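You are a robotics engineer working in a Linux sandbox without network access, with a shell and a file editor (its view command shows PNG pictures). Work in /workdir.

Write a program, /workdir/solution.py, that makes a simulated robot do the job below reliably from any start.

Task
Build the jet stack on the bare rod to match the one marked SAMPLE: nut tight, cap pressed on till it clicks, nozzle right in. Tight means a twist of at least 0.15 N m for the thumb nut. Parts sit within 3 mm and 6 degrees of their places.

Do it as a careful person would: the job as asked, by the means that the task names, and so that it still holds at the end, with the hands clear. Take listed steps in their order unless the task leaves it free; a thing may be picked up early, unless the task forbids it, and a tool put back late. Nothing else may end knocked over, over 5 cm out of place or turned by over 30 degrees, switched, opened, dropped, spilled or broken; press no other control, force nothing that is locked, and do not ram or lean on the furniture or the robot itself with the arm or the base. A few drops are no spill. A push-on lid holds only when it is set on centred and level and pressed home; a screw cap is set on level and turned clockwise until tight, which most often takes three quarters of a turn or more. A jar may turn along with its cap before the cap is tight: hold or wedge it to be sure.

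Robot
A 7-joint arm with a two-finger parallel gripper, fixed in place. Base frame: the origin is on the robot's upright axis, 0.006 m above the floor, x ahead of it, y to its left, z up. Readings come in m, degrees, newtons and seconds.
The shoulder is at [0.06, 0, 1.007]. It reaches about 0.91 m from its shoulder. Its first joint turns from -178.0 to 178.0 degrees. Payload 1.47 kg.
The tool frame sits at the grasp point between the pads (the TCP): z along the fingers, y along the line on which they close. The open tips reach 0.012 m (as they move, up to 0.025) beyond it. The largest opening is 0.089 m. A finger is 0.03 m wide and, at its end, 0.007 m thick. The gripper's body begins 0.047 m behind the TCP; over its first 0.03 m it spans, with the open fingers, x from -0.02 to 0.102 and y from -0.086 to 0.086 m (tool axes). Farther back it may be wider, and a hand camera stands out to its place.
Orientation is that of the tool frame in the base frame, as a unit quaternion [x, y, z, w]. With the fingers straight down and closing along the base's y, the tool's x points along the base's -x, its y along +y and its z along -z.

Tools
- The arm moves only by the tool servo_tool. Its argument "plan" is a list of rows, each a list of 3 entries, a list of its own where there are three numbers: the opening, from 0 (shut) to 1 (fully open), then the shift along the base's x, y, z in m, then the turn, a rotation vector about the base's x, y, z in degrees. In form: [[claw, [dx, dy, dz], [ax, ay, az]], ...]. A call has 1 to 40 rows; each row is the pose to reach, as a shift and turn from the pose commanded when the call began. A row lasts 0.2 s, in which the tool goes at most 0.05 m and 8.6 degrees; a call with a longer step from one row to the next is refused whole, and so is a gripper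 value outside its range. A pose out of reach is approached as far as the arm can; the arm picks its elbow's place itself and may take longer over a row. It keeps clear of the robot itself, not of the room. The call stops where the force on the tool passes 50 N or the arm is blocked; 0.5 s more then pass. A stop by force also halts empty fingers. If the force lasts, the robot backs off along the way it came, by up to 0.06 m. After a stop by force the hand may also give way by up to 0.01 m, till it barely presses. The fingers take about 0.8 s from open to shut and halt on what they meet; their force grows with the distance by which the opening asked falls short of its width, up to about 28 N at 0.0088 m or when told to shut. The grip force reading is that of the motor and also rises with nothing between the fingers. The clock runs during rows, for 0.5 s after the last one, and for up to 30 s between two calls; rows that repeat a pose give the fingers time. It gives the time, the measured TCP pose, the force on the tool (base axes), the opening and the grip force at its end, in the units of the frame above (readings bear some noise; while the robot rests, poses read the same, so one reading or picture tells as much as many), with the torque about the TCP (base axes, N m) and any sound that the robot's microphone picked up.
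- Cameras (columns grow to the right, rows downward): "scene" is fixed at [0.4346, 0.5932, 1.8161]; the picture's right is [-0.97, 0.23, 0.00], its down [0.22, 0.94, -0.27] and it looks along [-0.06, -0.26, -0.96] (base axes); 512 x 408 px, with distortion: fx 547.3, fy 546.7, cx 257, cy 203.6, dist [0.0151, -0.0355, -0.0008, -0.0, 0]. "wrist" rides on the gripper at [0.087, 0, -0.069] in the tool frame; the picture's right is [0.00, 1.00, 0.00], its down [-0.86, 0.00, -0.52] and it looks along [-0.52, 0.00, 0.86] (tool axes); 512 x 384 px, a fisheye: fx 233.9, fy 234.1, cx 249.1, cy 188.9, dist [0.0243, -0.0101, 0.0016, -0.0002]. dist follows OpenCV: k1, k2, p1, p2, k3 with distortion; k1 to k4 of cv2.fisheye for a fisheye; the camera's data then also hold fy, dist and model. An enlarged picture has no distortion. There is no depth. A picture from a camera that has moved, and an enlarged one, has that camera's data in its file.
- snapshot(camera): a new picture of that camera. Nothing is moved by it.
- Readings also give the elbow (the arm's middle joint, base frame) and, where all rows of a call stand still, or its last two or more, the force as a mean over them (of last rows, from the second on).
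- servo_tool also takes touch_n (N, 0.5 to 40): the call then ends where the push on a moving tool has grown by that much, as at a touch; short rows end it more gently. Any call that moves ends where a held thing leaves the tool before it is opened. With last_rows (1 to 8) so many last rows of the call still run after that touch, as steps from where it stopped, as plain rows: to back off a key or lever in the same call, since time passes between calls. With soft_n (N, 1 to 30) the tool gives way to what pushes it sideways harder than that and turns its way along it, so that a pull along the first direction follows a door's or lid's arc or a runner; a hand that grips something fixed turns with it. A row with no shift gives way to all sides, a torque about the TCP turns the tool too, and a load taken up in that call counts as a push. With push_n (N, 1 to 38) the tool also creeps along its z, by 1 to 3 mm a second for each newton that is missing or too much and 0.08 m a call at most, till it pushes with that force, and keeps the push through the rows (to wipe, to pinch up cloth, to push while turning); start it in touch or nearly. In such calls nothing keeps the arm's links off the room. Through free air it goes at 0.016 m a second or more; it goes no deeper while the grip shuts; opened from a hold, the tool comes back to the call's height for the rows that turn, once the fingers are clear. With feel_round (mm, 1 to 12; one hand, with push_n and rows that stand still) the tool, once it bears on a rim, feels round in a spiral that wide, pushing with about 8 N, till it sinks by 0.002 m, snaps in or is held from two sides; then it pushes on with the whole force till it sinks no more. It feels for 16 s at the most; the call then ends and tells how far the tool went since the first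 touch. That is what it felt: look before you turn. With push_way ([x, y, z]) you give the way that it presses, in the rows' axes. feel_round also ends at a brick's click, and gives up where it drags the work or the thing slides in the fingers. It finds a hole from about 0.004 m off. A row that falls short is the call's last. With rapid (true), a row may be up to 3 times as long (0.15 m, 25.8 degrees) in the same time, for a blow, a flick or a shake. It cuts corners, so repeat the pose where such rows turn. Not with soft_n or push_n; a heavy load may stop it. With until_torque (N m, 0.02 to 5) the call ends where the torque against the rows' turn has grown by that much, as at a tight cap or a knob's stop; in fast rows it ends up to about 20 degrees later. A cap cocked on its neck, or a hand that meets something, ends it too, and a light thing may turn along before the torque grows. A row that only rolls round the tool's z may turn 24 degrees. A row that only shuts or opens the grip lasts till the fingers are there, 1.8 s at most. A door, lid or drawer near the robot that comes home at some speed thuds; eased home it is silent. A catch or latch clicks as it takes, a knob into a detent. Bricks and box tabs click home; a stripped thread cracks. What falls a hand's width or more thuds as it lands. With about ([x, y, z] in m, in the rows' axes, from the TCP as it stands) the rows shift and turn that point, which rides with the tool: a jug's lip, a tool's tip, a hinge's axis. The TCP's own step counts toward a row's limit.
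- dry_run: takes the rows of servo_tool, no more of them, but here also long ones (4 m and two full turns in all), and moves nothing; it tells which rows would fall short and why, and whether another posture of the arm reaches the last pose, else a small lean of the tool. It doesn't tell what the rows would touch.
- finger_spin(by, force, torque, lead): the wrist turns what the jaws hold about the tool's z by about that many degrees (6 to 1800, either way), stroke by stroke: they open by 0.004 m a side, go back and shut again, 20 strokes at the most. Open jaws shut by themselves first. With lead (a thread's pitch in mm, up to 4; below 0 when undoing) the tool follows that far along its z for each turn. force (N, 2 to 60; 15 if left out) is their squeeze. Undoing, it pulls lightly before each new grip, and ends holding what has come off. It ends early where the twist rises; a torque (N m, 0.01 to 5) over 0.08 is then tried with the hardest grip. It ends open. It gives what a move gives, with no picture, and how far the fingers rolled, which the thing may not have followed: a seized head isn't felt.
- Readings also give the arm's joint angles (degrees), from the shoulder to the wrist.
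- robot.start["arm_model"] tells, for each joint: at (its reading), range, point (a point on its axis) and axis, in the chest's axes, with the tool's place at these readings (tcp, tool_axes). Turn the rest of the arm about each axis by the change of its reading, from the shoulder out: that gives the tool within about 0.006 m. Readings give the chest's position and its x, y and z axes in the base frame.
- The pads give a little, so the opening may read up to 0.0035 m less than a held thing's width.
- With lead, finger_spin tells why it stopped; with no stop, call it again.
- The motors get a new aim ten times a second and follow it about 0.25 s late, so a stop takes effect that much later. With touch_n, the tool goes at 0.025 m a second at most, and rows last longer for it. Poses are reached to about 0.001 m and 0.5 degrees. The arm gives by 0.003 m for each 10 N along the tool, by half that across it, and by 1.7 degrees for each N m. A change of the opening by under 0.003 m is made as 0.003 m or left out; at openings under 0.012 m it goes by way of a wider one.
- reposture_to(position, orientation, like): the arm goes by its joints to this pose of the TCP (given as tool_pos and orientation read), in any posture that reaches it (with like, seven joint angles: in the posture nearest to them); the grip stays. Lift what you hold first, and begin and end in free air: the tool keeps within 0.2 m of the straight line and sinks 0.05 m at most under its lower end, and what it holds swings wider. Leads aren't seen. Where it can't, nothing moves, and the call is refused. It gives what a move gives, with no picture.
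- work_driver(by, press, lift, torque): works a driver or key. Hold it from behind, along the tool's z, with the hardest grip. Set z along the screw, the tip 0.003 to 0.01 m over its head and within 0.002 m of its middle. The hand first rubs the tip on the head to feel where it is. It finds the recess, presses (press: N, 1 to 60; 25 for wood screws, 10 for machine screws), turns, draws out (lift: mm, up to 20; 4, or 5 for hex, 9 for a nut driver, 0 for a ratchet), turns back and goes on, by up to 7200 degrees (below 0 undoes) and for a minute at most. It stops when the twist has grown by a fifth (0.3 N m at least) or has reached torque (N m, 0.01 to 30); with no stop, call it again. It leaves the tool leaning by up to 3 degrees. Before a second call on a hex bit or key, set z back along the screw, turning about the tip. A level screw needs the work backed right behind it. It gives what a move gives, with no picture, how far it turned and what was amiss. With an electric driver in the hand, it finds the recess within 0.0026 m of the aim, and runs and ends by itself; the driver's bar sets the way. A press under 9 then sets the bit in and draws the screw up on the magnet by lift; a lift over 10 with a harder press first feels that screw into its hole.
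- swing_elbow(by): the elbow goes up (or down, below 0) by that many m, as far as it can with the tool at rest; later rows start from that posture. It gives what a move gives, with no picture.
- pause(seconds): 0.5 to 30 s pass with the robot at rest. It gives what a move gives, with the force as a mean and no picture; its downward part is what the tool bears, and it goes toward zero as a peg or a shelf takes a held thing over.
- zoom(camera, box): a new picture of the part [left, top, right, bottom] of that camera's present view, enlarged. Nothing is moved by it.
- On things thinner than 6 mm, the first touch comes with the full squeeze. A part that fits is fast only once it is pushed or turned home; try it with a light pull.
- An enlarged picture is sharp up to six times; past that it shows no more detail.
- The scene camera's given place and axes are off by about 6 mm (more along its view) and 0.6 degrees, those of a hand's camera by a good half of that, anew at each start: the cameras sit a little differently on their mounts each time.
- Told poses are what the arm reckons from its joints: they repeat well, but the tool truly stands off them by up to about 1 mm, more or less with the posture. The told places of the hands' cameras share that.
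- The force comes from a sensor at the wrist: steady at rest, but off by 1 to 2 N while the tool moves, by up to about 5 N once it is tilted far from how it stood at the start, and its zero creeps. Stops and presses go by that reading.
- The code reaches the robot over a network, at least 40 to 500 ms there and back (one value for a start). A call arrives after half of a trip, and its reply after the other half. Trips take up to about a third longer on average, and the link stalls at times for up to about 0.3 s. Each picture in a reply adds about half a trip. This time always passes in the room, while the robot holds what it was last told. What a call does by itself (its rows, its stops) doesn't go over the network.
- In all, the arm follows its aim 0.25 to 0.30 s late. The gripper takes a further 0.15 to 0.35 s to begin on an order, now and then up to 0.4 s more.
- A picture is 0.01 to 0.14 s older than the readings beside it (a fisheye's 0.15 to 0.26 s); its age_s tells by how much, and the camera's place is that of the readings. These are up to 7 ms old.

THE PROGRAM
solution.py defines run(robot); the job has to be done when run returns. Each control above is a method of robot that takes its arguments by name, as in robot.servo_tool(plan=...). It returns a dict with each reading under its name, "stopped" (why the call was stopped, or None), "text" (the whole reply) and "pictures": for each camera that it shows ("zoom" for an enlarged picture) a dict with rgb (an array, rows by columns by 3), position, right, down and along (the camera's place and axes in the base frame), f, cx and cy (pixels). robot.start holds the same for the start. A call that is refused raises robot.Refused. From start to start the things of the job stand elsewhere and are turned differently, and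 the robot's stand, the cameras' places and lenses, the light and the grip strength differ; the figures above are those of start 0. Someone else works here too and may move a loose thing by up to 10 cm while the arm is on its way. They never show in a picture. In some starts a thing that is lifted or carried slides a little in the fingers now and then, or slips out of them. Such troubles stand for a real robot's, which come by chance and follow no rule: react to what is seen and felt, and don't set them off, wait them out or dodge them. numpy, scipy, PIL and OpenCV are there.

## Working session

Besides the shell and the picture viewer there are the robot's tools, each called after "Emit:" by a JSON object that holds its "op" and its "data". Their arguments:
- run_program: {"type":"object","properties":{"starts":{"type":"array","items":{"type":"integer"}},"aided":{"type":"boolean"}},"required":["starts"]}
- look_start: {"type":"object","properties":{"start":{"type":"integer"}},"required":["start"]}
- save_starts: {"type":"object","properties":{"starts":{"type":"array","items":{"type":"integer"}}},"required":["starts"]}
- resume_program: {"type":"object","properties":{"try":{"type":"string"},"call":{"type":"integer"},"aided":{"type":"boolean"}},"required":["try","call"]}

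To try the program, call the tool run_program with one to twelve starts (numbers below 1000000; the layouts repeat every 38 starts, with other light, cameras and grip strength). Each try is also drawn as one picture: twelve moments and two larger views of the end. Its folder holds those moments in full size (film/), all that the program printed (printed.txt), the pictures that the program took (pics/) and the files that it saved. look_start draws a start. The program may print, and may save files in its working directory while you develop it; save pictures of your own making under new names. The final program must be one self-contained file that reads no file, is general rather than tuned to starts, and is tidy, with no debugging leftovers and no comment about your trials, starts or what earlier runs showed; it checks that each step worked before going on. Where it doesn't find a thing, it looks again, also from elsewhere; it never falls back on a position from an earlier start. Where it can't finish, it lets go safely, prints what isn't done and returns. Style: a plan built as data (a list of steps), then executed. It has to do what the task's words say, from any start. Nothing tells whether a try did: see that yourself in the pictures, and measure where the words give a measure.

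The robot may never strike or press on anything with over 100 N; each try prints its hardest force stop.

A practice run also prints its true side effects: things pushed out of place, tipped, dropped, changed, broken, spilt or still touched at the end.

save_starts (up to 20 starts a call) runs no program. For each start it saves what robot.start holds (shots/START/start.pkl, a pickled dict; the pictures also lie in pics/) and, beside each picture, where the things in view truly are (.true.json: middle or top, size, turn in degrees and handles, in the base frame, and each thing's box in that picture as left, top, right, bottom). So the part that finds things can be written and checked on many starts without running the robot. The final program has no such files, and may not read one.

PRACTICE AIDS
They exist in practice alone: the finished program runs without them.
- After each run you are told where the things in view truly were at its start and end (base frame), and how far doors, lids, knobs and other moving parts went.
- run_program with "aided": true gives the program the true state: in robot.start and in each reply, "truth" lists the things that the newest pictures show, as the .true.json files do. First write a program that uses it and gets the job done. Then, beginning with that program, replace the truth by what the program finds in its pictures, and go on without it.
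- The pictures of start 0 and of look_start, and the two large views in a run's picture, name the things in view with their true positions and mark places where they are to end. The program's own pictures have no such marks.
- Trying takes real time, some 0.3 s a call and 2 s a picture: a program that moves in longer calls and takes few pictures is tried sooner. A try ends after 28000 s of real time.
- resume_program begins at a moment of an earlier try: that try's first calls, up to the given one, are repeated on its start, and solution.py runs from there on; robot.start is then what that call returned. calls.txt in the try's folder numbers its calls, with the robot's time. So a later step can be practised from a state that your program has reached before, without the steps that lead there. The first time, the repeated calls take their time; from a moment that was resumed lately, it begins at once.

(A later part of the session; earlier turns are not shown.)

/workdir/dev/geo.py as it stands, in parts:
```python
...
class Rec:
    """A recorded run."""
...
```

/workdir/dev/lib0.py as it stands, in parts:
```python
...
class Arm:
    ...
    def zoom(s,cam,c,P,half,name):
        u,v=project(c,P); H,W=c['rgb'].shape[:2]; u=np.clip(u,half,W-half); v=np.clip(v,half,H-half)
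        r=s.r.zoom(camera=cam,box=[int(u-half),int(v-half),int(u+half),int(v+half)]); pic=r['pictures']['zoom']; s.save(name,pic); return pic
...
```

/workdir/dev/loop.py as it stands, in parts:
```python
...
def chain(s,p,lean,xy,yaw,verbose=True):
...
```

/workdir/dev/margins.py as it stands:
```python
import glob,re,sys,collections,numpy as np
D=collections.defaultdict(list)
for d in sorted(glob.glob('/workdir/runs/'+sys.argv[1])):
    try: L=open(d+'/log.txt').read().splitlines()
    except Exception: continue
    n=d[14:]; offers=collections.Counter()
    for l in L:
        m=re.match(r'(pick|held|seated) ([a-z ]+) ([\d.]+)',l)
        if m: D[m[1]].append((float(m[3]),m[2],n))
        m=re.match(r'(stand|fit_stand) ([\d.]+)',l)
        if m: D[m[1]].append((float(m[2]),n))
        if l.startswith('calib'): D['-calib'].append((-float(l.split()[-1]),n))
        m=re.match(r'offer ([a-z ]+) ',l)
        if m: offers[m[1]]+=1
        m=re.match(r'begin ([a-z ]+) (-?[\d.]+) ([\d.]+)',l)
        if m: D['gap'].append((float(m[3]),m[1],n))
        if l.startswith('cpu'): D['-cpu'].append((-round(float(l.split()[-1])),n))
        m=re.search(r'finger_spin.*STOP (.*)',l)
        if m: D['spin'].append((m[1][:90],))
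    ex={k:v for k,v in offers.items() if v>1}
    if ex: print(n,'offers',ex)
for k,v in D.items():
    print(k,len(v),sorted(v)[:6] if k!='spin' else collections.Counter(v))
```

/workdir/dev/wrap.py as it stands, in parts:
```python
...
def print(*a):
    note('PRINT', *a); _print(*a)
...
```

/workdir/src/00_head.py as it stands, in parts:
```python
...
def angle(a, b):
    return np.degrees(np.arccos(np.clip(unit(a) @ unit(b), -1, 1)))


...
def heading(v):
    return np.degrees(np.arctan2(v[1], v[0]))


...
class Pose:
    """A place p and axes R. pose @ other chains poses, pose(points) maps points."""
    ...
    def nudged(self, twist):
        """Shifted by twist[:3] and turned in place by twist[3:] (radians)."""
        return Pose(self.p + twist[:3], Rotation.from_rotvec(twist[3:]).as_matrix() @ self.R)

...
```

```bash
cd /workdir && grep -v -e track -e zoom runs/048_start100/log.txt | grep -B8 -A8 "passed its limit" | head -24 | sed -e "s/'//g" -e 's/  */ /g' | cut -c1-230; cat > /tmp/t4.py <<'EOF'
exec(open('/workdir/dev/geo.py').read())
R=Rec('048_start100')
for i,r in enumerate(R.rec):
    if isinstance(r[2],dict) and 'passed its limit' in str(r[2].get('stopped')):
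        print(i,r[2]['text'][:600]); prev=[x[2] for x in R.rec[:i] if isinstance(x[2],dict) and 'tool_pos' in x[2]][-1]
        P0=Pose(prev['tool_pos'],Rotation.from_quat(prev['orientation']).as_matrix())
        for k,row in enumerate(r[1]['plan'],1):
            P=R.stand.inv@P0.nudged(np.r_[row[1],np.radians(row[2])])
            if k%3==0 or k>28: print(k,(P.p*1e3).round(),round(heading(P.R[:,0])),round(angle(P.axis,-Z)))
        for q in R.rec[i:i+2]:
            q=q[2]; P=R.stand.inv@Pose(q['tool_pos'],Rotation.from_quat(q['orientation']).as_matrix()); print('at',(P.p*1e3).round(),round(heading(P.R[:,0])),q['joint angles'])
print(R.chain.range)
EOF
python /tmp/t4.py
```

```text
 #162 pause {seconds: 0.5} t 316.5 p [173.5 400. 830.9] F [ 0.6 0.1 -0.6] M [-0.05 0.06 -0.03] w 28.2 27.9 J [ 60 16 27 123 -33 66 -33] 
held narrow chimney 0.669 shift [-0.37 0.25 0.62] turn [-0.2 -0.12 0.12] w 28.2
 #164 servo_tool {rows: 12, d: [275.8, -172.9, 151.8]} t 320.0 p [449.5 227. 983.2] F [ 0.6 0.2 -0.1] M [-0.05 0.07 -0.04] w 28.2 27.6 J [ 35 5 8 109 -26 81 -54] 
begin get to the stand 0.0452 0.04 28.8759
 #165 pause {seconds: 0.5} t 321.1 p [449.3 227.2 983.2] F [ 0.6 0.2 -0.2] M [-0.05 0.09 -0.04] w 28.2 27.7 J [ 35 5 8 109 -26 81 -54] 
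stand 0.7504 [ 0.33 -0.06 0.1 ]
held narrow chimney 0.6885 shift [ 0.11 0.04 -0.13] turn [-0.08 -0.17 0.01] w 28.2
 #168 servo_tool {rows: 1, d: [0.1, -0.2, 0.0]} t 323.4 p [449.3 227.1 983.2] F [ 1.1 -0.1 0.3] M [ 0.02 0.15 -0.07] w 28.2 27.5 J [ 35 5 8 109 -26 81 -54] 
 #169 servo_tool {touch_n: 7, rows: 33, d: [-0.0, -0.0, -102.9]} t 330.4 p [449.8 227.7 884. ] F [ 0.9 0. -0.5] M [-0.03 0.13 -0.07] w 27.5 2.8 J [ 34 12 8 117 -29 68 -47] {stops so far: 1, the hardest at 50 N} STOP stopped in row
 #170 pause {seconds: 0.5} t 331.4 p [449.9 226.8 883.9] F [0.6 0.1 0. ] M [-0.02 0.09 -0.04] w 27.5 27.4 J [ 34 12 8 117 -29 68 -47] {stops so far: 1, the hardest at 50 N} 
 #171 servo_tool {rows: 13, d: [-0.7, 0.3, 98.8]} t 334.7 p [449.3 227.1 983. ] F [ 1.1 0.2 -0.4] M [-0.05 0.14 -0.07] w 27.5 27.5 J [ 34 6 9 109 -26 81 -54] {stops so far: 1, the hardest at 50 N} 
PRINT Could not put the narrow chimney in its place: stopped in row 33: the force on the tool passed its limit at 50 N (the readings are from after the stop)
 #172 pause {seconds: 0.5} t 335.7 p [449.4 227.1 982.7] F [ 0.9 0.1 -0.4] M [-0.04 0.11 -0.06] w 27.5 27.1 J [ 34 6 9 109 -26 81 -54] {stops so far: 1, the hardest at 50 N} 
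 #173 servo_tool {rows: 12, d: [144.6, -254.3, -151.4]} t 339.9 p [593.7 -27.6 831.4] F [ 0.7 0. -0.3] M [-0.02 0.11 -0.04] w 27.5 27.5 J [ 13 28 -7 104 -28 60 -56] {stops so far: 1, the hardest at 50 N} 
begin put the narrow chimney down 3.0924 0.0395 28.7019
 #174 servo_tool {rows: 1, d: [0.0, 0.0, 0.0]} t 340.8 p [593.6 -27.3 831.6] F [ 0.7 -0.1 -0.5] M [-0.02 0.1 -0.04] w 27.5 27.9 J [ 13 28 -7 104 -28 60 -56] {stops so far: 1, the hardest at 50 N} 
 #175 servo_tool {touch_n: 3.0, rows: 16, d: [0.0, 0.0, -50.0]} t 344.6 p [593.7 -27.5 780.3] F [ 0.7 -0.1 0.1] M [ 0.02 0.1 -0.04] w 27.5 26.5 J [ 13 34 -7 105 -29 54 -53] {stops so far: 1, the hardest at 50 N} 
 #176 servo_tool {rows: 1, d: [0.0, 0.0, 0.0]} t 345.8 p [593.5 -27.3 781.5] F [0.7 0.2 0.1] M [-0.03 0.1 -0.04] w 36.5 0.0 J [ 13 34 -7 105 -29 55 -53] {stops so far: 1, the hardest at 50 N} 
 #177 servo_tool {rows: 5, d: [0.0, 0.0, 50.0]} t 347.4 p [593.4 -26.6 831.3] F [ 0.7 0.4 -0.3] M [-0.09 0.1 -0.04] w 36.5 0.2 J [ 13 28 -6 104 -28 60 -56] {stops so far: 1, the hardest at 50 N} 
STEP put the narrow chimney in its place
169 t: 330.4
tool_pos: [0.4498, 0.2277, 0.884]
orientation: [0.59, 0.768, -0.153, 0.195]
wrist_force: [0.9, 0.0, -0.5]
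moment: [-0.03, 0.13, -0.07]
width: 0.0275
finger_force: 2.8
joint angles: [34.2, 12.2, 8.3, 117.3, -29.0, 68.1, -47.3]
elbow: [0.1491, 0.0689, 1.2818]
joints allow a turn about the tool's z of: [220.0, -130.0]
chest position: [-0.0, 0.0002, 1.0071]
chest axes: [[1.0, 0.0, 0.0], [0.0, 1.0, 0.0], [0.0, 0.0, 1.0]]
stops so far: 1, the hardest at 50 N
stopped in row 33: the force on the tool passed its limit at 50 N (the readings are from after the stop); the commanded pose is now th
3 [ -5.   2. 220.] 161 28
6 [ -5.   2. 205.] 161 28
9 [ -5.   2. 190.] 161 28
12 [ -5.   2. 175.] 161 28
15 [ -5.   2. 160.] 161 28
18 [ -5.   2. 149.] 161 28
21 [ -5.   2. 145.] 161 28
24 [ -5.   2. 142.] 161 28
27 [ -5.   2. 139.] 161 28
29 [ -5.   2. 136.] 161 28
30 [ -5.   2. 135.] 161 28
31 [ -5.   2. 134.] 161 28
32 [ -5.   2. 133.] 161 28
33 [ -5.   2. 132.] 161 28
at [ -5.   3. 136.] 160 [34.2, 12.2, 8.3, 117.3, -29.0, 68.1, -47.3]
at [ -5.   2. 136.] 160 [34.1, 12.1, 8.2, 117.3, -29.0, 68.0, -47.3]
[[-175.  175.]
 [-116.  118.]
 [-175.  175.]
 [  -3.  181.]
 [-175.  175.]
 [ -95.  178.]
 [-175.  175.]]
```

```bash
cd /workdir && cat > solution.py <<'EOF'
import numpy as np
def run(robot):
    c = 0.019 / 0.0888
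    def show(r): print(np.round(np.array(r['tool_pos'])*1e3,1), r['wrist_force'], r['moment'], r['width'], r['finger_force'], (r['stopped'] or '')[:70])
    show(robot.servo_tool(plan=[[c,[0,0,-0.093*(i+1)/20],[0,0,0]] for i in range(20)], touch_n=7))
    robot.zoom(camera='wrist', box=[150,180,350,380])
    for k in range(7):
        r = robot.servo_tool(plan=[[c,[0,0,-0.001*min(i+1,2)],[0,0,0]] for i in range(4)]); show(r)
        if k in (1, 3, 6): robot.zoom(camera='wrist', box=[150,180,350,380])
EOF
grep -n "servo_tool" runs/034_start62/calls.txt | sed -n '1p'; cat runs/034_start62/printed.txt | head; grep -h -A12 "^held narrow chimney" runs/0{32,46,48}_*/log.txt | grep "begin get to the stand" | awk '{print int($NF+.5)}' | sort -n | uniq -c | tr '\n' ' '
```

```text
5:5 6.9 s servo_tool
The stack is built: nut tight, cap clicked on, nozzle right in.
      1 15       4 16       2 17       1 28      26 29       2 30 
```

Emit:
{"op": "resume_program", "data": {"try": "048_start100", "call": 168}}

```text
start 100: the program ran to its end; ended at 339 s after 12 calls; force stops 0; side effects: js chimney2 is still touched; picture: runs/049_start100/film.png
truly, at the start (base frame, m): splash ring middle [0.265, 0.562, 0.753], turned -42.0 degrees; widest chimney middle [0.194, 0.51, 0.764], turned -50.0 degrees; widest skirt middle [0.63, -0.036, 0.758], turned -145.0 degrees; wide chimney middle [0.337, 0.196, 0.762], turned -119.0 degrees; wide skirt middle [0.386, 0.051, 0.758], turned 62.0 degrees; narrow chimney middle [0.177, 0.396, 0.761], turned -175.0 degrees; narrow skirt middle [0.689, 0.043, 0.758], turned 88.0 degrees; narrowest chimney middle [0.375, 0.358, 0.76], turned 164.0 degrees; narrowest skirt middle [0.257, 0.259, 0.755], turned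 85.0 degrees; ejector nozzle middle [0.559, 0.066, 0.756], turned -22.0 degrees; thumb nut middle [0.486, -0.054, 0.754], turned -114.0 degrees; cold cap middle [0.472, 0.042, 0.755], turned -155.0 degrees
truly, at the end (base frame, m): splash ring middle [0.451, 0.221, 0.783], turned -82.0 degrees; widest chimney middle [0.451, 0.221, 0.794], turned -111.0 degrees; widest skirt middle [0.451, 0.221, 0.811], turned -120.0 degrees; wide chimney middle [0.451, 0.222, 0.829], turned -109.0 degrees; wide skirt middle [0.451, 0.222, 0.844], turned 141.0 degrees; narrow chimney middle [0.451, 0.222, 0.861], turned 150.0 degrees; narrow skirt middle [0.689, 0.043, 0.758], turned 88.0 degrees; narrowest chimney middle [0.375, 0.358, 0.76], turned 164.0 degrees; narrowest skirt middle [0.257, 0.259, 0.755], turned 85.0 degrees; ejector nozzle middle [0.559, 0.066, 0.756], turned -22.0 degrees; thumb nut middle [0.486, -0.054, 0.754], turned -114.0 degrees; cold cap middle [0.472, 0.042, 0.755], turned -155.0 degrees; leaflet middle [0.513, 0.66, 0.881], turned 125.0 degrees
[449.8 227.  889.8] [0.6, 0.1, -0.1] [-0.03, 0.08, -0.03] 0.0282 27.3 
[449.7 227.1 887.8] [0.6, 0.2, 0.0] [-0.04, 0.09, -0.04] 0.0282 27.2 
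[449.8 227.3 885.7] [1.0, 0.3, -0.2] [-0.05, 0.14, -0.06] 0.0282 27.3 
[449.3 226.5 883.6] [0.8, 0.0, -0.1] [-0.01, 0.11, -0.05] 0.0282 27.4 
[449.6 226.9 883.3] [-0.3, -0.8, 3.9] [-0.11, 0.12, -0.06] 0.0282 28.0 
[450.2 227.2 883.3] [-1.0, -1.6, 6.3] [-0.14, 0.12, -0.06] 0.0282 28.0 
[450.5 227.5 883.3] [-2.6, -2.7, 10.5] [-0.18, 0.17, -0.05] 0.0282 27.1 
[450.4 227.5 883.3] [-3.0, -2.8, 14.1] [-0.19, 0.21, -0.05] 0.0282 27.8
```

```bash
cd /workdir && python dev/margins.py '048_*' | cut -c1-210; python dev/seat.py '048_*' | cut -c1-37,47-70,92-; python dev/build.py final && awk 'length>120' solution.py; grep -nE "note\(|mark\(|pickle|truth|open\(" solution.py; cp solution.py old/final_c.py; cp -r src old/src_050; python - <<'EOF'
import ast,re,collections
s=open('/workdir/solution.py').read(); t=ast.parse(s); W=collections.Counter(re.findall(r'\w+',s))
names={n.name for n in ast.walk(t) if isinstance(n,(ast.FunctionDef,ast.ClassDef))}|{n.id for n in ast.walk(t) if isinstance(n,ast.Name) and isinstance(n.ctx,ast.Store)}|{n.attr for n in ast.walk(t) if isinstance(n,ast.Attribute) and isinstance(n.ctx,ast.Store)}
print('unused:',[n for n in names if W[n]<2 and not n.startswith('__')])
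EOF
```

```text
048_start100 offers {'narrow skirt': 2}
048_start101 offers {'thumb nut': 2}
048_start102 offers {'widest skirt': 6, 'wide chimney': 2, 'wide skirt': 4, 'cold cap': 4}
048_start103 offers {'thumb nut': 2, 'cold cap': 2}
048_start104 offers {'narrowest skirt': 2, 'thumb nut': 2, 'cold cap': 2}
048_start106 offers {'narrowest skirt': 2, 'cold cap': 8}
048_start107 offers {'narrow skirt': 2, 'narrowest skirt': 2, 'thumb nut': 2}
048_start108 offers {'widest skirt': 2, 'cold cap': 6}
048_start98 offers {'wide skirt': 2}
fit_stand 96 [(0.6331, '048_start99'), (0.6349, '048_start107'), (0.6381, '048_start107'), (0.6445, '048_start107'), (0.646, '048_start99'), (0.6465, '048_start109')]
-calib 12 [(-0.4513, '048_start105'), (-0.4411, '048_start103'), (-0.4331, '048_start106'), (-0.3982, '048_start104'), (-0.3888, '048_start107'), (-0.3847, '048_start102')]
gap 353 [(0.0057, 'get at the thumb nut', '048_start104'), (0.0058, 'get at the widest chimney', '048_start107'), (0.0067, 'get at the ejector nozzle', '048_start103'), (0.0078, 'get at the wide chimney', '048_
pick 160 [(0.1602, 'widest skirt', '048_start98'), (0.5033, 'thumb nut', '048_start103'), (0.5135, 'thumb nut', '048_start107'), (0.528, 'thumb nut', '048_start104'), (0.5286, 'thumb nut', '048_start104'), (0.5
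held 337 [(0.4075, 'ejector nozzle', '048_start109'), (0.4284, 'thumb nut', '048_start104'), (0.4779, 'thumb nut', '048_start103'), (0.4868, 'thumb nut', '048_start109'), (0.4868, 'thumb nut', '048_start109'), 
stand 169 [(0.4792, '048_start99'), (0.4861, '048_start109'), (0.5012, '048_start109'), (0.5071, '048_start109'), (0.5076, '048_start101'), (0.5096, '048_start99')]
seated 180 [(0.0, 'ejector nozzle', '048_start100'), (0.0, 'ejector nozzle', '048_start101'), (0.0, 'ejector nozzle', '048_start102'), (0.0, 'ejector nozzle', '048_start103'), (0.0, 'ejector nozzle', '048_start
spin 12 Counter({('the twist at the wrist rose to the torque asked for',): 11, ('it turns too hard, or the strokes slip, at about 0.19 N m',): 1})
-cpu 12 [(-285, '048_start99'), (-269, '048_start98'), (-186, '048_start104'), (-174, '048_start109'), (-143, '048_start100'), (-128, '048_start101')]
on stand push nozzle     n 12 lat 1.1| ax 0.1..0.9 sd 0.22 re ang 4.4
on stand tighten nut     n 12 lat 0.9| ax 4.7..6.4 sd 0.52 reang 0.7
push                     n 12 lat 0.0| ax -0.7..0.6 sd 0.33 r| ang 0.0
seated press cap         n 12 lat 0.7| ax -1.1..0.5 sd 0.51 r| ang 0.3
seated put cap           n 12 lat 0.8| ax 0.7..2.0 sd 0.38 reang 0.5
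seated put chimney       n 48 lat 1.2| ax -0.7..0.8 sd 0.31 r| ang 0.8
seated put nozzle        n 12 lat 1.3| ax 1.0..1.8 sd 0.22 reang 4.5
seated put nut           n 12 lat 0.9| ax 5.5..7.4 sd 0.47 reang 0.8
seated put ring          n 12 lat 0.8| ax -0.4..0.9 sd 0.34 r| ang 0.5
seated put skirt         n 48 lat 0.8| ax -0.9..1.2 sd 0.39 r| ang 0.5
seated tighten nut       n 12 lat 0.8| ax -0.3..1.0 sd 0.38 r| ang 1.1
stand                    n169 lat 1.1| ax -1.1..1.5 sd 0.39 r ang 0.0
1845 lines
unused: []
```

```bash
cd /workdir && cmp solution.py old/final_c.py && echo same && wc -l solution.py && python -c "import ast;ast.parse(open('solution.py').read());print('ok')"
```

```text
same
1845 solution.py
ok
```

Emit:
{"op": "run_program", "data": {"starts": [110,111,112,113,114,115,116,117,118,119,120,121]}}

```text
start 110: the program ran to its end; ended at 780 s after 341 calls; force stops 0; side effects: none; picture: runs/050_start110/film.png
truly, at the start (base frame, m): splash ring middle [0.265, 0.4, 0.741], turned 21.0 degrees; widest chimney middle [0.184, 0.532, 0.752], turned 82.0 degrees; widest skirt middle [0.511, 0.189, 0.746], turned -45.0 degrees; wide chimney middle [0.582, 0.235, 0.75], turned -122.0 degrees; wide skirt middle [0.344, 0.283, 0.746], turned 168.0 degrees; narrow chimney middle [0.391, 0.163, 0.749], turned -15.0 degrees; narrow skirt middle [0.601, 0.029, 0.746], turned 85.0 degrees; narrowest chimney middle [0.456, 0.149, 0.748], turned 140.0 degrees; narrowest skirt middle [0.427, 0.101, 0.743], turned 24.0 degrees; ejector nozzle middle [0.594, 0.156, 0.744], turned -15.0 degrees; thumb nut middle [0.81, 0.025, 0.743], turned -136.0 degrees; cold cap middle [0.699, 0.132, 0.743], turned -16.0 degrees
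truly, at the end (base frame, m): splash ring middle [0.472, 0.314, 0.771], turned 7.0 degrees; widest chimney middle [0.471, 0.313, 0.782], turned 44.0 degrees; widest skirt middle [0.471, 0.313, 0.799], turned 27.0 degrees; wide chimney middle [0.472, 0.313, 0.817], turned -95.0 degrees; wide skirt middle [0.472, 0.313, 0.832], turned -170.0 degrees; narrow chimney middle [0.471, 0.313, 0.849], turned 28.0 degrees; narrow skirt middle [0.472, 0.313, 0.863], turned 123.0 degrees; narrowest chimney middle [0.472, 0.313, 0.879], turned 152.0 degrees; narrowest skirt middle [0.471, 0.313, 0.889], turned 45.0 degrees; ejector nozzle middle [0.509, 0.271, 0.754], turned 178.0 degrees; cold cap middle [0.471, 0.313, 0.919], turned 1.0 degrees
The stack is built: nut tight, cap clicked on, nozzle right in.

start 111: the program ran to its end; ended at 847 s after 379 calls; force stops 0; side effects: none; picture: runs/050_start111/film.png
truly, at the start (base frame, m): splash ring middle [0.402, 0.258, 0.752], turned -54.0 degrees; widest chimney middle [0.381, 0.578, 0.763], turned -118.0 degrees; widest skirt middle [0.6, 0.153, 0.757], turned 112.0 degrees; wide chimney middle [0.644, 0.076, 0.761], turned 31.0 degrees; wide skirt middle [0.318, 0.378, 0.757], turned 71.0 degrees; narrow chimney middle [0.449, 0.175, 0.76], turned -120.0 degrees; narrow skirt middle [0.728, 0.195, 0.757], turned -27.0 degrees; narrowest chimney middle [0.527, 0.087, 0.759], turned 119.0 degrees; narrowest skirt middle [0.441, 0.474, 0.754], turned -114.0 degrees; ejector nozzle middle [0.721, 0.072, 0.755], turned -42.0 degrees; thumb nut middle [0.631, -0.136, 0.754], turned 108.0 degrees; cold cap middle [0.699, -0.036, 0.754], turned 124.0 degrees
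truly, at the end (base frame, m): splash ring middle [0.571, 0.252, 0.782], turned -34.0 degrees; widest chimney middle [0.571, 0.252, 0.793], turned -168.0 degrees; widest skirt middle [0.571, 0.252, 0.81], turned 127.0 degrees; wide chimney middle [0.571, 0.251, 0.828], turned 61.0 degrees; wide skirt middle [0.571, 0.251, 0.843], turned 16.0 degrees; narrow chimney middle [0.571, 0.251, 0.86], turned -134.0 degrees; narrow skirt middle [0.571, 0.251, 0.874], turned -8.0 degrees; narrowest chimney middle [0.571, 0.251, 0.89], turned 138.0 degrees; narrowest skirt middle [0.571, 0.252, 0.9], turned -149.0 degrees; ejector nozzle middle [0.602, 0.205, 0.764], turned 165.0 degrees; cold cap middle [0.57, 0.252, 0.93], turned 159.0 degrees
Could not put the ejector nozzle in its place: the ejector nozzle is not where it was
The stack is built: nut tight, cap clicked on, nozzle right in.

start 112: the program ran to its end; ended at 740 s after 341 calls; force stops 0; side effects: none; picture: runs/050_start112/film.png
truly, at the start (base frame, m): splash ring middle [0.433, 0.434, 0.74], turned 170.0 degrees; widest chimney middle [0.43, 0.263, 0.751], turned -156.0 degrees; widest skirt middle [0.666, -0.125, 0.745], turned 18.0 degrees; wide chimney middle [0.69, -0.001, 0.749], turned 30.0 degrees; wide skirt middle [0.364, 0.366, 0.745], turned 131.0 degrees; narrow chimney middle [0.334, 0.484, 0.748], turned -5.0 degrees; narrow skirt middle [0.511, 0.093, 0.745], turned -170.0 degrees; narrowest chimney middle [0.646, -0.041, 0.747], turned 151.0 degrees; narrowest skirt middle [0.565, 0.19, 0.742], turned -55.0 degrees; ejector nozzle middle [0.613, 0.126, 0.743], turned -18.0 degrees; thumb nut middle [0.64, 0.029, 0.741], turned -74.0 degrees; cold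 cap middle [0.89, -0.014, 0.742], turned -28.0 degrees
truly, at the end (base frame, m): splash ring middle [0.566, 0.289, 0.77], turned 168.0 degrees; widest chimney middle [0.565, 0.289, 0.781], turned 178.0 degrees; widest skirt middle [0.565, 0.289, 0.798], turned 63.0 degrees; wide chimney middle [0.565, 0.289, 0.816], turned 65.0 degrees; wide skirt middle [0.565, 0.288, 0.831], turned 90.0 degrees; narrow chimney middle [0.565, 0.288, 0.848], turned -46.0 degrees; narrow skirt middle [0.565, 0.288, 0.862], turned -151.0 degrees; narrowest chimney middle [0.565, 0.289, 0.878], turned -163.0 degrees; narrowest skirt middle [0.565, 0.289, 0.888], turned -41.0 degrees; ejector nozzle middle [0.597, 0.242, 0.752], turned 148.0 degrees; cold cap middle [0.565, 0.288, 0.918], turned 42.0 degrees
The stack is built: nut tight, cap clicked on, nozzle right in.

start 113: the program ran to its end; ended at 795 s after 385 calls; force stops 0; side effects: none; picture: runs/050_start113/film.png
truly, at the start (base frame, m): splash ring middle [0.241, 0.548, 0.745], turned 158.0 degrees; widest chimney middle [0.471, 0.548, 0.756], turned 54.0 degrees; widest skirt middle [0.577, 0.197, 0.75], turned 150.0 degrees; wide chimney middle [0.691, 0.403, 0.754], turned 30.0 degrees; wide skirt middle [0.19, 0.437, 0.75], turned -42.0 degrees; narrow chimney middle [0.56, 0.396, 0.753], turned 20.0 degrees; narrow skirt middle [0.758, 0.211, 0.75], turned 37.0 degrees; narrowest chimney middle [0.414, 0.347, 0.752], turned 128.0 degrees; narrowest skirt middle [0.324, 0.483, 0.747], turned 113.0 degrees; ejector nozzle middle [0.627, 0.298, 0.748], turned -47.0 degrees; thumb nut middle [0.67, 0.095, 0.746], turned -83.0 degrees; cold cap middle [0.553, 0.283, 0.747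], turned -126.0 degrees
truly, at the end (base frame, m): splash ring middle [0.459, 0.436, 0.775], turned 120.0 degrees; widest chimney middle [0.458, 0.436, 0.786], turned 58.0 degrees; widest skirt middle [0.459, 0.436, 0.803], turned 168.0 degrees; wide chimney middle [0.459, 0.436, 0.821], turned 78.0 degrees; wide skirt middle [0.459, 0.436, 0.836], turned -81.0 degrees; narrow chimney middle [0.459, 0.436, 0.853], turned 38.0 degrees; narrow skirt middle [0.459, 0.436, 0.867], turned 85.0 degrees; narrowest chimney middle [0.459, 0.436, 0.883], turned 136.0 degrees; narrowest skirt middle [0.459, 0.436, 0.893], turned 95.0 degrees; ejector nozzle middle [0.5, 0.398, 0.757], turned 168.0 degrees; cold cap middle [0.458, 0.436, 0.923], turned -123.0 degrees
The stack is built: nut tight, cap clicked on, nozzle right in.

start 114: the program ran to its end; ended at 912 s after 382 calls; force stops 0; side effects: none; picture: runs/050_start114/film.png
truly, at the start (base frame, m): splash ring middle [0.337, 0.352, 0.751], turned 84.0 degrees; widest chimney middle [0.157, 0.491, 0.762], turned -150.0 degrees; widest skirt middle [0.447, 0.535, 0.756], turned -155.0 degrees; wide chimney middle [0.303, 0.589, 0.76], turned -175.0 degrees; wide skirt middle [0.066, 0.42, 0.756], turned -11.0 degrees; narrow chimney middle [0.139, 0.35, 0.759], turned -159.0 degrees; narrow skirt middle [0.618, 0.366, 0.756], turned -126.0 degrees; narrowest chimney middle [0.192, 0.41, 0.758], turned 67.0 degrees; narrowest skirt middle [0.067, 0.345, 0.753], turned 87.0 degrees; ejector nozzle middle [0.533, 0.467, 0.754], turned 0.0 degrees; thumb nut middle [0.469, 0.384, 0.752], turned 54.0 degrees; cold cap middle [0.724, 0.417, 0.753], turned -17.0 degrees
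truly, at the end (base frame, m): splash ring middle [0.337, 0.464, 0.781], turned 80.0 degrees; widest chimney middle [0.337, 0.464, 0.792], turned -173.0 degrees; widest skirt middle [0.337, 0.464, 0.809], turned -134.0 degrees; wide chimney middle [0.338, 0.464, 0.827], turned -179.0 degrees; wide skirt middle [0.337, 0.464, 0.842], turned -76.0 degrees; narrow chimney middle [0.338, 0.464, 0.859], turned 152.0 degrees; narrow skirt middle [0.337, 0.464, 0.873], turned -100.0 degrees; narrowest chimney middle [0.337, 0.465, 0.889], turned 53.0 degrees; narrowest skirt middle [0.337, 0.464, 0.899], turned 18.0 degrees; ejector nozzle middle [0.393, 0.461, 0.763], turned 159.0 degrees; cold cap middle [0.337, 0.464, 0.929], turned 29.0 degrees
The stack is built: nut tight, cap clicked on, nozzle right in.

start 115: the program ran to its end; ended at 866 s after 378 calls; force stops 0; side effects: none; picture: runs/050_start115/film.png
truly, at the start (base frame, m): splash ring middle [0.301, 0.04, 0.748], turned 103.0 degrees; widest chimney middle [0.31, -0.345, 0.759], turned 77.0 degrees; widest skirt middle [0.358, -0.463, 0.753], turned 71.0 degrees; wide chimney middle [0.328, -0.1, 0.757], turned -6.0 degrees; wide skirt middle [0.433, 0.104, 0.753], turned 59.0 degrees; narrow chimney middle [0.469, -0.026, 0.756], turned -144.0 degrees; narrow skirt middle [0.556, -0.372, 0.753], turned -111.0 degrees; narrowest chimney middle [0.497, -0.094, 0.755], turned -138.0 degrees; narrowest skirt middle [0.589, -0.243, 0.75], turned 129.0 degrees; ejector nozzle middle [0.482, -0.35, 0.751], turned -120.0 degrees; thumb nut middle [0.281, -0.605, 0.749], turned 93.0 degrees; cold cap middle [0.503, -0.502, 0.75], turned 12.0 degrees
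truly, at the end (base frame, m): splash ring middle [0.442, -0.247, 0.778], turned 6.0 degrees; widest chimney middle [0.442, -0.246, 0.789], turned 20.0 degrees; widest skirt middle [0.443, -0.246, 0.806], turned 113.0 degrees; wide chimney middle [0.443, -0.246, 0.824], turned -64.0 degrees; wide skirt middle [0.442, -0.246, 0.839], turned 6.0 degrees; narrow chimney middle [0.443, -0.246, 0.856], turned -172.0 degrees; narrow skirt middle [0.442, -0.246, 0.87], turned -83.0 degrees; narrowest chimney middle [0.442, -0.247, 0.886], turned -150.0 degrees; narrowest skirt middle [0.442, -0.246, 0.896], turned 166.0 degrees; ejector nozzle middle [0.43, -0.301, 0.76], turned 56.0 degrees; cold cap middle [0.442, -0.246, 0.926], turned 53.0 degrees
Could not put the wide skirt in its place: the wide skirt is not where it was
The stack is built: nut tight, cap clicked on, nozzle right in.

start 116: the program ran to its end; ended at 761 s after 345 calls; force stops 0; side effects: none; picture: runs/050_start116/film.png
truly, at the start (base frame, m): splash ring middle [0.159, 0.389, 0.741], turned -64.0 degrees; widest chimney middle [0.152, 0.556, 0.752], turned -40.0 degrees; widest skirt middle [0.672, 0.29, 0.746], turned 78.0 degrees; wide chimney middle [0.636, 0.101, 0.75], turned 32.0 degrees; wide skirt middle [0.285, 0.539, 0.746], turned 98.0 degrees; narrow chimney middle [0.409, 0.25, 0.749], turned -79.0 degrees; narrow skirt middle [0.414, 0.348, 0.746], turned 85.0 degrees; narrowest chimney middle [0.324, 0.466, 0.748], turned 42.0 degrees; narrowest skirt middle [0.24, 0.463, 0.743], turned -138.0 degrees; ejector nozzle middle [0.55, 0.288, 0.744], turned -68.0 degrees; thumb nut middle [0.492, 0.348, 0.742], turned -60.0 degrees; cold cap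 middle [0.63, 0.18, 0.743], turned -26.0 degrees
truly, at the end (base frame, m): splash ring middle [0.419, 0.438, 0.771], turned -55.0 degrees; widest chimney middle [0.419, 0.437, 0.782], turned -55.0 degrees; widest skirt middle [0.418, 0.438, 0.799], turned 92.0 degrees; wide chimney middle [0.418, 0.438, 0.817], turned 82.0 degrees; wide skirt middle [0.418, 0.437, 0.832], turned 83.0 degrees; narrow chimney middle [0.418, 0.438, 0.849], turned -46.0 degrees; narrow skirt middle [0.418, 0.437, 0.863], turned 89.0 degrees; narrowest chimney middle [0.418, 0.438, 0.879], turned 29.0 degrees; narrowest skirt middle [0.419, 0.437, 0.889], turned -159.0 degrees; ejector nozzle middle [0.464, 0.404, 0.753], turned 168.0 degrees; cold cap middle [0.418, 0.437, 0.919], turned 8.0 degrees
The stack is built: nut tight, cap clicked on, nozzle right in.

start 117: the program ran to its end; ended at 776 s after 363 calls; force stops 0; side effects: none; picture: runs/050_start117/film.png
truly, at the start (base frame, m): splash ring middle [0.185, 0.349, 0.752], turned 115.0 degrees; widest chimney middle [0.198, 0.524, 0.763], turned -3.0 degrees; widest skirt middle [0.523, 0.077, 0.757], turned 53.0 degrees; wide chimney middle [0.414, 0.082, 0.761], turned -43.0 degrees; wide skirt middle [0.517, 0.343, 0.757], turned -52.0 degrees; narrow chimney middle [0.29, 0.389, 0.76], turned -45.0 degrees; narrow skirt middle [0.261, 0.304, 0.757], turned 15.0 degrees; narrowest chimney middle [0.353, 0.23, 0.759], turned -166.0 degrees; narrowest skirt middle [0.266, 0.17, 0.754], turned 67.0 degrees; ejector nozzle middle [0.5, 0.254, 0.755], turned -6.0 degrees; thumb nut middle [0.559, 0.151, 0.754], turned 161.0 degrees; cold cap middle [0.623, 0.232, 0.754], turned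 131.0 degrees
truly, at the end (base frame, m): splash ring middle [0.392, 0.325, 0.782], turned -80.0 degrees; widest chimney middle [0.392, 0.325, 0.793], turned -61.0 degrees; widest skirt middle [0.392, 0.324, 0.81], turned 98.0 degrees; wide chimney middle [0.392, 0.324, 0.828], turned -34.0 degrees; wide skirt middle [0.392, 0.325, 0.843], turned -31.0 degrees; narrow chimney middle [0.392, 0.325, 0.86], turned -40.0 degrees; narrow skirt middle [0.392, 0.325, 0.874], turned 25.0 degrees; narrowest chimney middle [0.392, 0.325, 0.89], turned -166.0 degrees; narrowest skirt middle [0.391, 0.325, 0.9], turned 8.0 degrees; ejector nozzle middle [0.432, 0.284, 0.764], turned 132.0 degrees; cold cap middle [0.392, 0.324, 0.93], turned 155.0 degrees
Could not put the thumb nut in its place: the thumb nut is not in the fingers
The stack is built: nut tight, cap clicked on, nozzle right in.

start 118: the program ran to its end; ended at 819 s after 362 calls; force stops 0; side effects: none; picture: runs/050_start118/film.png
truly, at the start (base frame, m): splash ring middle [0.273, 0.441, 0.747], turned -66.0 degrees; widest chimney middle [0.648, 0.329, 0.758], turned 145.0 degrees; widest skirt middle [0.679, 0.145, 0.752], turned 21.0 degrees; wide chimney middle [0.772, 0.006, 0.756], turned -166.0 degrees; wide skirt middle [0.58, 0.196, 0.752], turned -127.0 degrees; narrow chimney middle [0.37, 0.3, 0.755], turned 15.0 degrees; narrow skirt middle [0.836, -0.02, 0.752], turned 131.0 degrees; narrowest chimney middle [0.448, 0.242, 0.754], turned -42.0 degrees; narrowest skirt middle [0.69, 0.268, 0.749], turned 47.0 degrees; ejector nozzle middle [0.749, 0.202, 0.75], turned -44.0 degrees; thumb nut middle [0.596, 0.062, 0.749], turned -179.0 degrees;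 cold cap middle [0.733, 0.056, 0.749], turned 139.0 degrees
truly, at the end (base frame, m): splash ring middle [0.559, 0.29, 0.777], turned 72.0 degrees; widest chimney middle [0.559, 0.29, 0.788], turned 174.0 degrees; widest skirt middle [0.559, 0.291, 0.805], turned 49.0 degrees; wide chimney middle [0.559, 0.291, 0.823], turned -159.0 degrees; wide skirt middle [0.559, 0.29, 0.838], turned -119.0 degrees; narrow chimney middle [0.559, 0.29, 0.855], turned -66.0 degrees; narrow skirt middle [0.559, 0.29, 0.869], turned -165.0 degrees; narrowest chimney middle [0.559, 0.29, 0.885], turned -39.0 degrees; narrowest skirt middle [0.56, 0.29, 0.895], turned 70.0 degrees; ejector nozzle middle [0.598, 0.249, 0.76], turned 155.0 degrees; cold cap middle [0.559, 0.29, 0.925], turned 177.0 degrees
The stack is built: nut tight, cap clicked on, nozzle right in.

start 119: the program ran to its end; ended at 1114 s after 445 calls; force stops 0; side effects: none; picture: runs/050_start119/film.png
truly, at the start (base frame, m): splash ring middle [0.227, 0.541, 0.75], turned 148.0 degrees; widest chimney middle [0.307, 0.331, 0.761], turned -49.0 degrees; widest skirt middle [0.615, 0.007, 0.755], turned 52.0 degrees; wide chimney middle [0.395, 0.161, 0.759], turned -32.0 degrees; wide skirt middle [0.38, 0.248, 0.755], turned 55.0 degrees; narrow chimney middle [0.602, 0.296, 0.758], turned 173.0 degrees; narrow skirt middle [0.468, 0.058, 0.755], turned 63.0 degrees; narrowest chimney middle [0.706, -0.139, 0.757], turned 119.0 degrees; narrowest skirt middle [0.397, 0.389, 0.752], turned -89.0 degrees; ejector nozzle middle [0.669, 0.115, 0.753], turned -83.0 degrees; thumb nut middle [0.49, -0.041, 0.751], turned 41.0 degrees; cold cap middle [0.532, -0.149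, 0.752], turned 104.0 degrees
truly, at the end (base frame, m): splash ring middle [0.479, 0.213, 0.78], turned 124.0 degrees; widest chimney middle [0.478, 0.212, 0.791], turned -83.0 degrees; widest skirt middle [0.478, 0.212, 0.808], turned 83.0 degrees; wide chimney middle [0.478, 0.212, 0.826], turned -47.0 degrees; wide skirt middle [0.478, 0.212, 0.841], turned 46.0 degrees; narrow chimney middle [0.478, 0.212, 0.858], turned 174.0 degrees; narrow skirt middle [0.478, 0.212, 0.872], turned 79.0 degrees; narrowest chimney middle [0.478, 0.212, 0.887], turned 160.0 degrees; narrowest skirt middle [0.478, 0.212, 0.897], turned -113.0 degrees; ejector nozzle middle [0.507, 0.163, 0.762], turned 158.0 degrees; cold cap middle [0.478, 0.212, 0.928], turned 150.0 degrees
Could not put the narrow chimney in its place: the narrow chimney is not in the fingers
The stack is built: nut tight, cap clicked on, nozzle right in.

start 120: the program ran to its end; ended at 1261 s after 501 calls; force stops 0; side effects: none; picture: runs/050_start120/film.png
truly, at the start (base frame, m): splash ring middle [0.418, 0.459, 0.752], turned 27.0 degrees; widest chimney middle [0.241, 0.606, 0.763], turned -32.0 degrees; widest skirt middle [0.61, 0.246, 0.757], turned 179.0 degrees; wide chimney middle [0.508, 0.288, 0.761], turned -17.0 degrees; wide skirt middle [0.289, 0.512, 0.757], turned -178.0 degrees; narrow chimney middle [0.46, 0.373, 0.76], turned -125.0 degrees; narrow skirt middle [0.517, 0.42, 0.757], turned 175.0 degrees; narrowest chimney middle [0.679, 0.494, 0.759], turned 138.0 degrees; narrowest skirt middle [0.382, 0.373, 0.754], turned -159.0 degrees; ejector nozzle middle [0.715, 0.306, 0.755], turned -77.0 degrees; thumb nut middle [0.724,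 0.184, 0.753], turned -152.0 degrees; cold cap middle [0.799, 0.017, 0.754], turned -118.0 degrees
truly, at the end (base frame, m): splash ring middle [0.604, 0.347, 0.782], turned -5.0 degrees; widest chimney middle [0.604, 0.348, 0.793], turned -83.0 degrees; widest skirt middle [0.604, 0.348, 0.81], turned 178.0 degrees; wide chimney middle [0.604, 0.348, 0.828], turned -34.0 degrees; wide skirt middle [0.603, 0.348, 0.843], turned 153.0 degrees; narrow chimney middle [0.603, 0.348, 0.86], turned -100.0 degrees; narrow skirt middle [0.603, 0.348, 0.873], turned 122.0 degrees; narrowest chimney middle [0.603, 0.348, 0.889], turned 137.0 degrees; narrowest skirt middle [0.603, 0.348, 0.899], turned -172.0 degrees; ejector nozzle middle [0.643, 0.307, 0.764], turned 160.0 degrees; cold cap middle [0.603, 0.348, 0.93], turned -65.0 degrees
Could not put the wide skirt in its place: it slipped out of the fingers
Could not put the wide skirt in its place: the wide skirt is not where it was
Could not put the narrow skirt in its place: it slipped out of the fingers
The stack is built: nut tight, cap clicked on, nozzle right in.

start 121: the program ran to its end; ended at 852 s after 351 calls; force stops 0; side effects: none; picture: runs/050_start121/film.png
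truly, at the start (base frame, m): splash ring middle [0.022, 0.531, 0.749], turned -135.0 degrees; widest chimney middle [-0.055, 0.579, 0.76], turned -138.0 degrees; widest skirt middle [0.485, 0.417, 0.754], turned -136.0 degrees; wide chimney middle [0.201, 0.252, 0.758], turned 59.0 degrees; wide skirt middle [0.077, 0.377, 0.754], turned -82.0 degrees; narrow chimney middle [0.156, 0.445, 0.757], turned 81.0 degrees; narrow skirt middle [0.383, 0.413, 0.754], turned 87.0 degrees; narrowest chimney middle [0.211, 0.512, 0.756], turned 15.0 degrees; narrowest skirt middle [0.119, 0.525, 0.751], turned 88.0 degrees; ejector nozzle middle [0.391, 0.298, 0.752], turned 7.0 degrees; thumb nut middle [0.527, 0.212, 0.751], turned -95.0 degrees; cold cap middle [0.557, 0.263, 0.751], turned 49.0 degrees
truly, at the end (base frame, m): splash ring middle [0.266, 0.416, 0.779], turned 13.0 degrees; widest chimney middle [0.266, 0.416, 0.79], turned 162.0 degrees; widest skirt middle [0.265, 0.416, 0.807], turned -94.0 degrees; wide chimney middle [0.265, 0.416, 0.825], turned 21.0 degrees; wide skirt middle [0.266, 0.416, 0.84], turned -49.0 degrees; narrow chimney middle [0.265, 0.416, 0.857], turned 74.0 degrees; narrow skirt middle [0.266, 0.416, 0.871], turned 95.0 degrees; narrowest chimney middle [0.265, 0.416, 0.887], turned 3.0 degrees; narrowest skirt middle [0.265, 0.416, 0.897], turned 55.0 degrees; ejector nozzle middle [0.313, 0.385, 0.761], turned 136.0 degrees; cold cap middle [0.265, 0.416, 0.927], turned 83.0 degrees
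The stack is built: nut tight, cap clicked on, nozzle right in.
```

View /workdir/runs/050_start120/film.png

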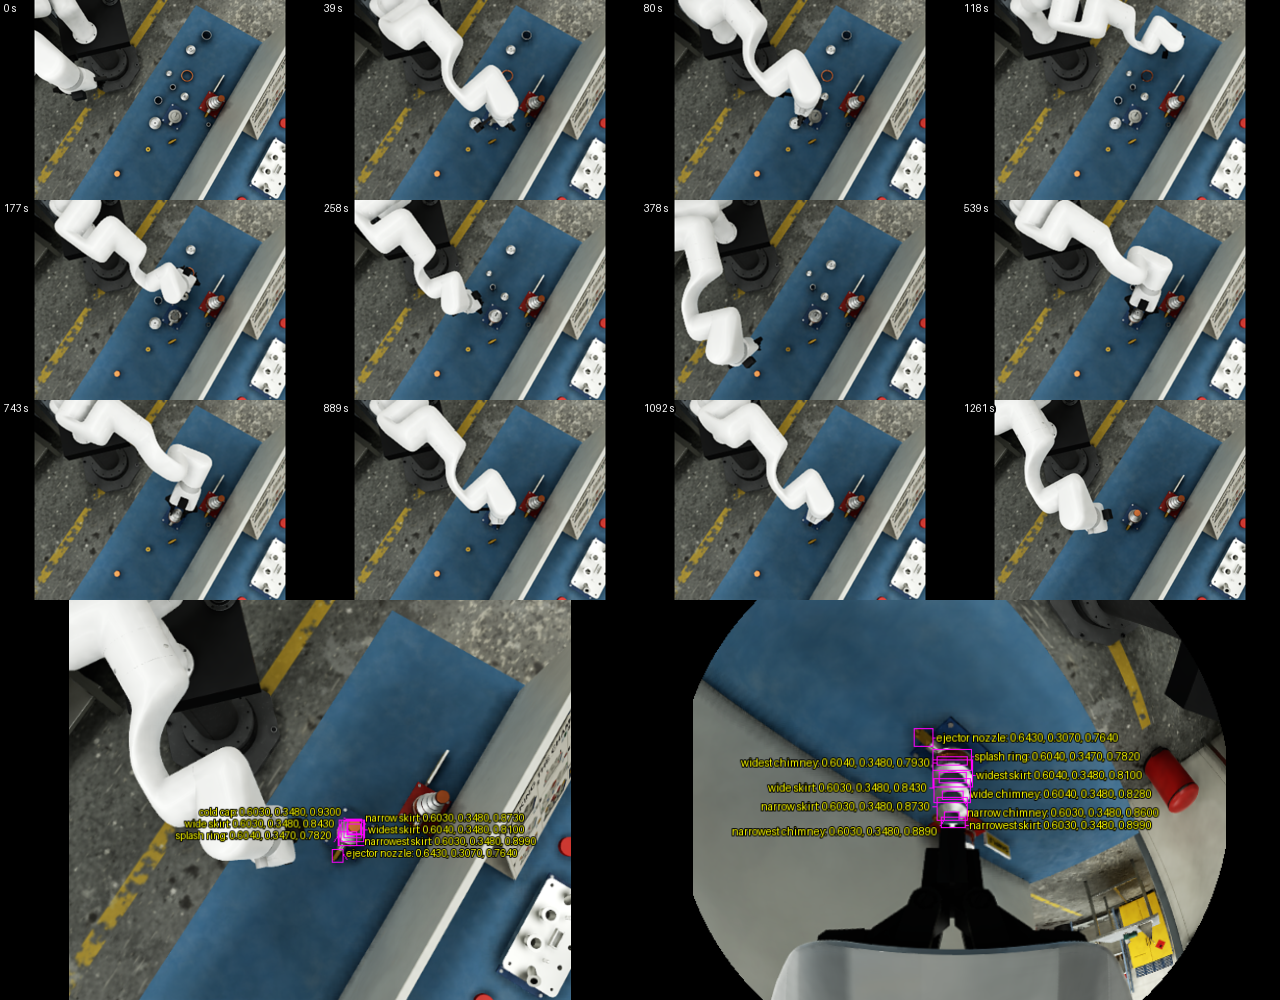

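```bash
cd /workdir && cat dev/pics.py; ls runs/050_start117; ls runs/050_start117/pics | wc -l; grep -n -i -E "spin|until_torque" runs/050_start117/calls.txt | cut -c1-250 | head -20; tail -5 runs/050_start117/calls.txt | cut -c1-250; ls runs/050_start117/pics | tail -50 | tr '\n' ' '
```

```text
"""pics.py RUN from to : sheet of the pictures taken in those calls of a run without log"""
import sys,glob,cv2,numpy as np,os
d='/workdir/runs/'+sys.argv[1]
C=[l.split() for l in open(d+'/calls.txt')]; P=[c for c in C if c[3] in('zoom','snapshot')]
F=sorted(f for f in glob.glob(d+'/pics/*.png') if not os.path.basename(f).startswith('000'))
print(len(P),len(F))
ims=[]
for c,f in zip(P,F):
    if int(sys.argv[2])<=int(c[0])<=int(sys.argv[3]):
        im=cv2.resize(cv2.imread(f),(320,320),interpolation=cv2.INTER_AREA)[::-1,::-1].copy(); cv2.putText(im,c[0]+' '+os.path.basename(f)[:3],(4,20),0,.6,(0,255,255),2); ims.append(im)
ims+=[ims[0]*0]*(-len(ims)%4); cv2.imwrite('/workdir/view/a.png',np.vstack([np.hstack(ims[i:i+4]) for i in range(0,len(ims),4)]))
calls.txt
film
film.png
pics
printed.txt
solution.py
200
291:291 575.4 s finger_spin
292:292 635.5 s finger_spin
293:293 668.1 s finger_spin
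359 769.3 s zoom
360 771.9 s servo_tool
361 773.0 s pause
362 773.0 s zoom
363 775.9 s servo_tool
294_zoom.json 294_zoom.png 295_zoom.json 295_zoom.png 299_zoom.json 299_zoom.png 305_zoom.json 305_zoom.png 308_zoom.json 308_zoom.png 309_zoom.json 309_zoom.png 313_zoom.json 313_zoom.png 322_zoom.json 322_zoom.png 325_zoom.json 325_zoom.png 328_zoom.json 328_zoom.png 339_zoom.json 339_zoom.png 342_zoom.json 342_zoom.png 348_zoom.json 348_zoom.png 351_zoom.json 351_zoom.png 352_zoom.json 352_zoom.png 359_zoom.json 359_zoom.png 362_zoom.json 362_zoom.png 372_zoom.json 372_zoom.png 375_zoom.json 375_zoom.png 382_zoom.json 382_zoom.png 386_zoom.json 386_zoom.png 387_zoom.json 387_zoom.png 395_zoom.json 395_zoom.png 404_zoom.json 404_zoom.png 407_zoom.json 407_zoom.png 
```

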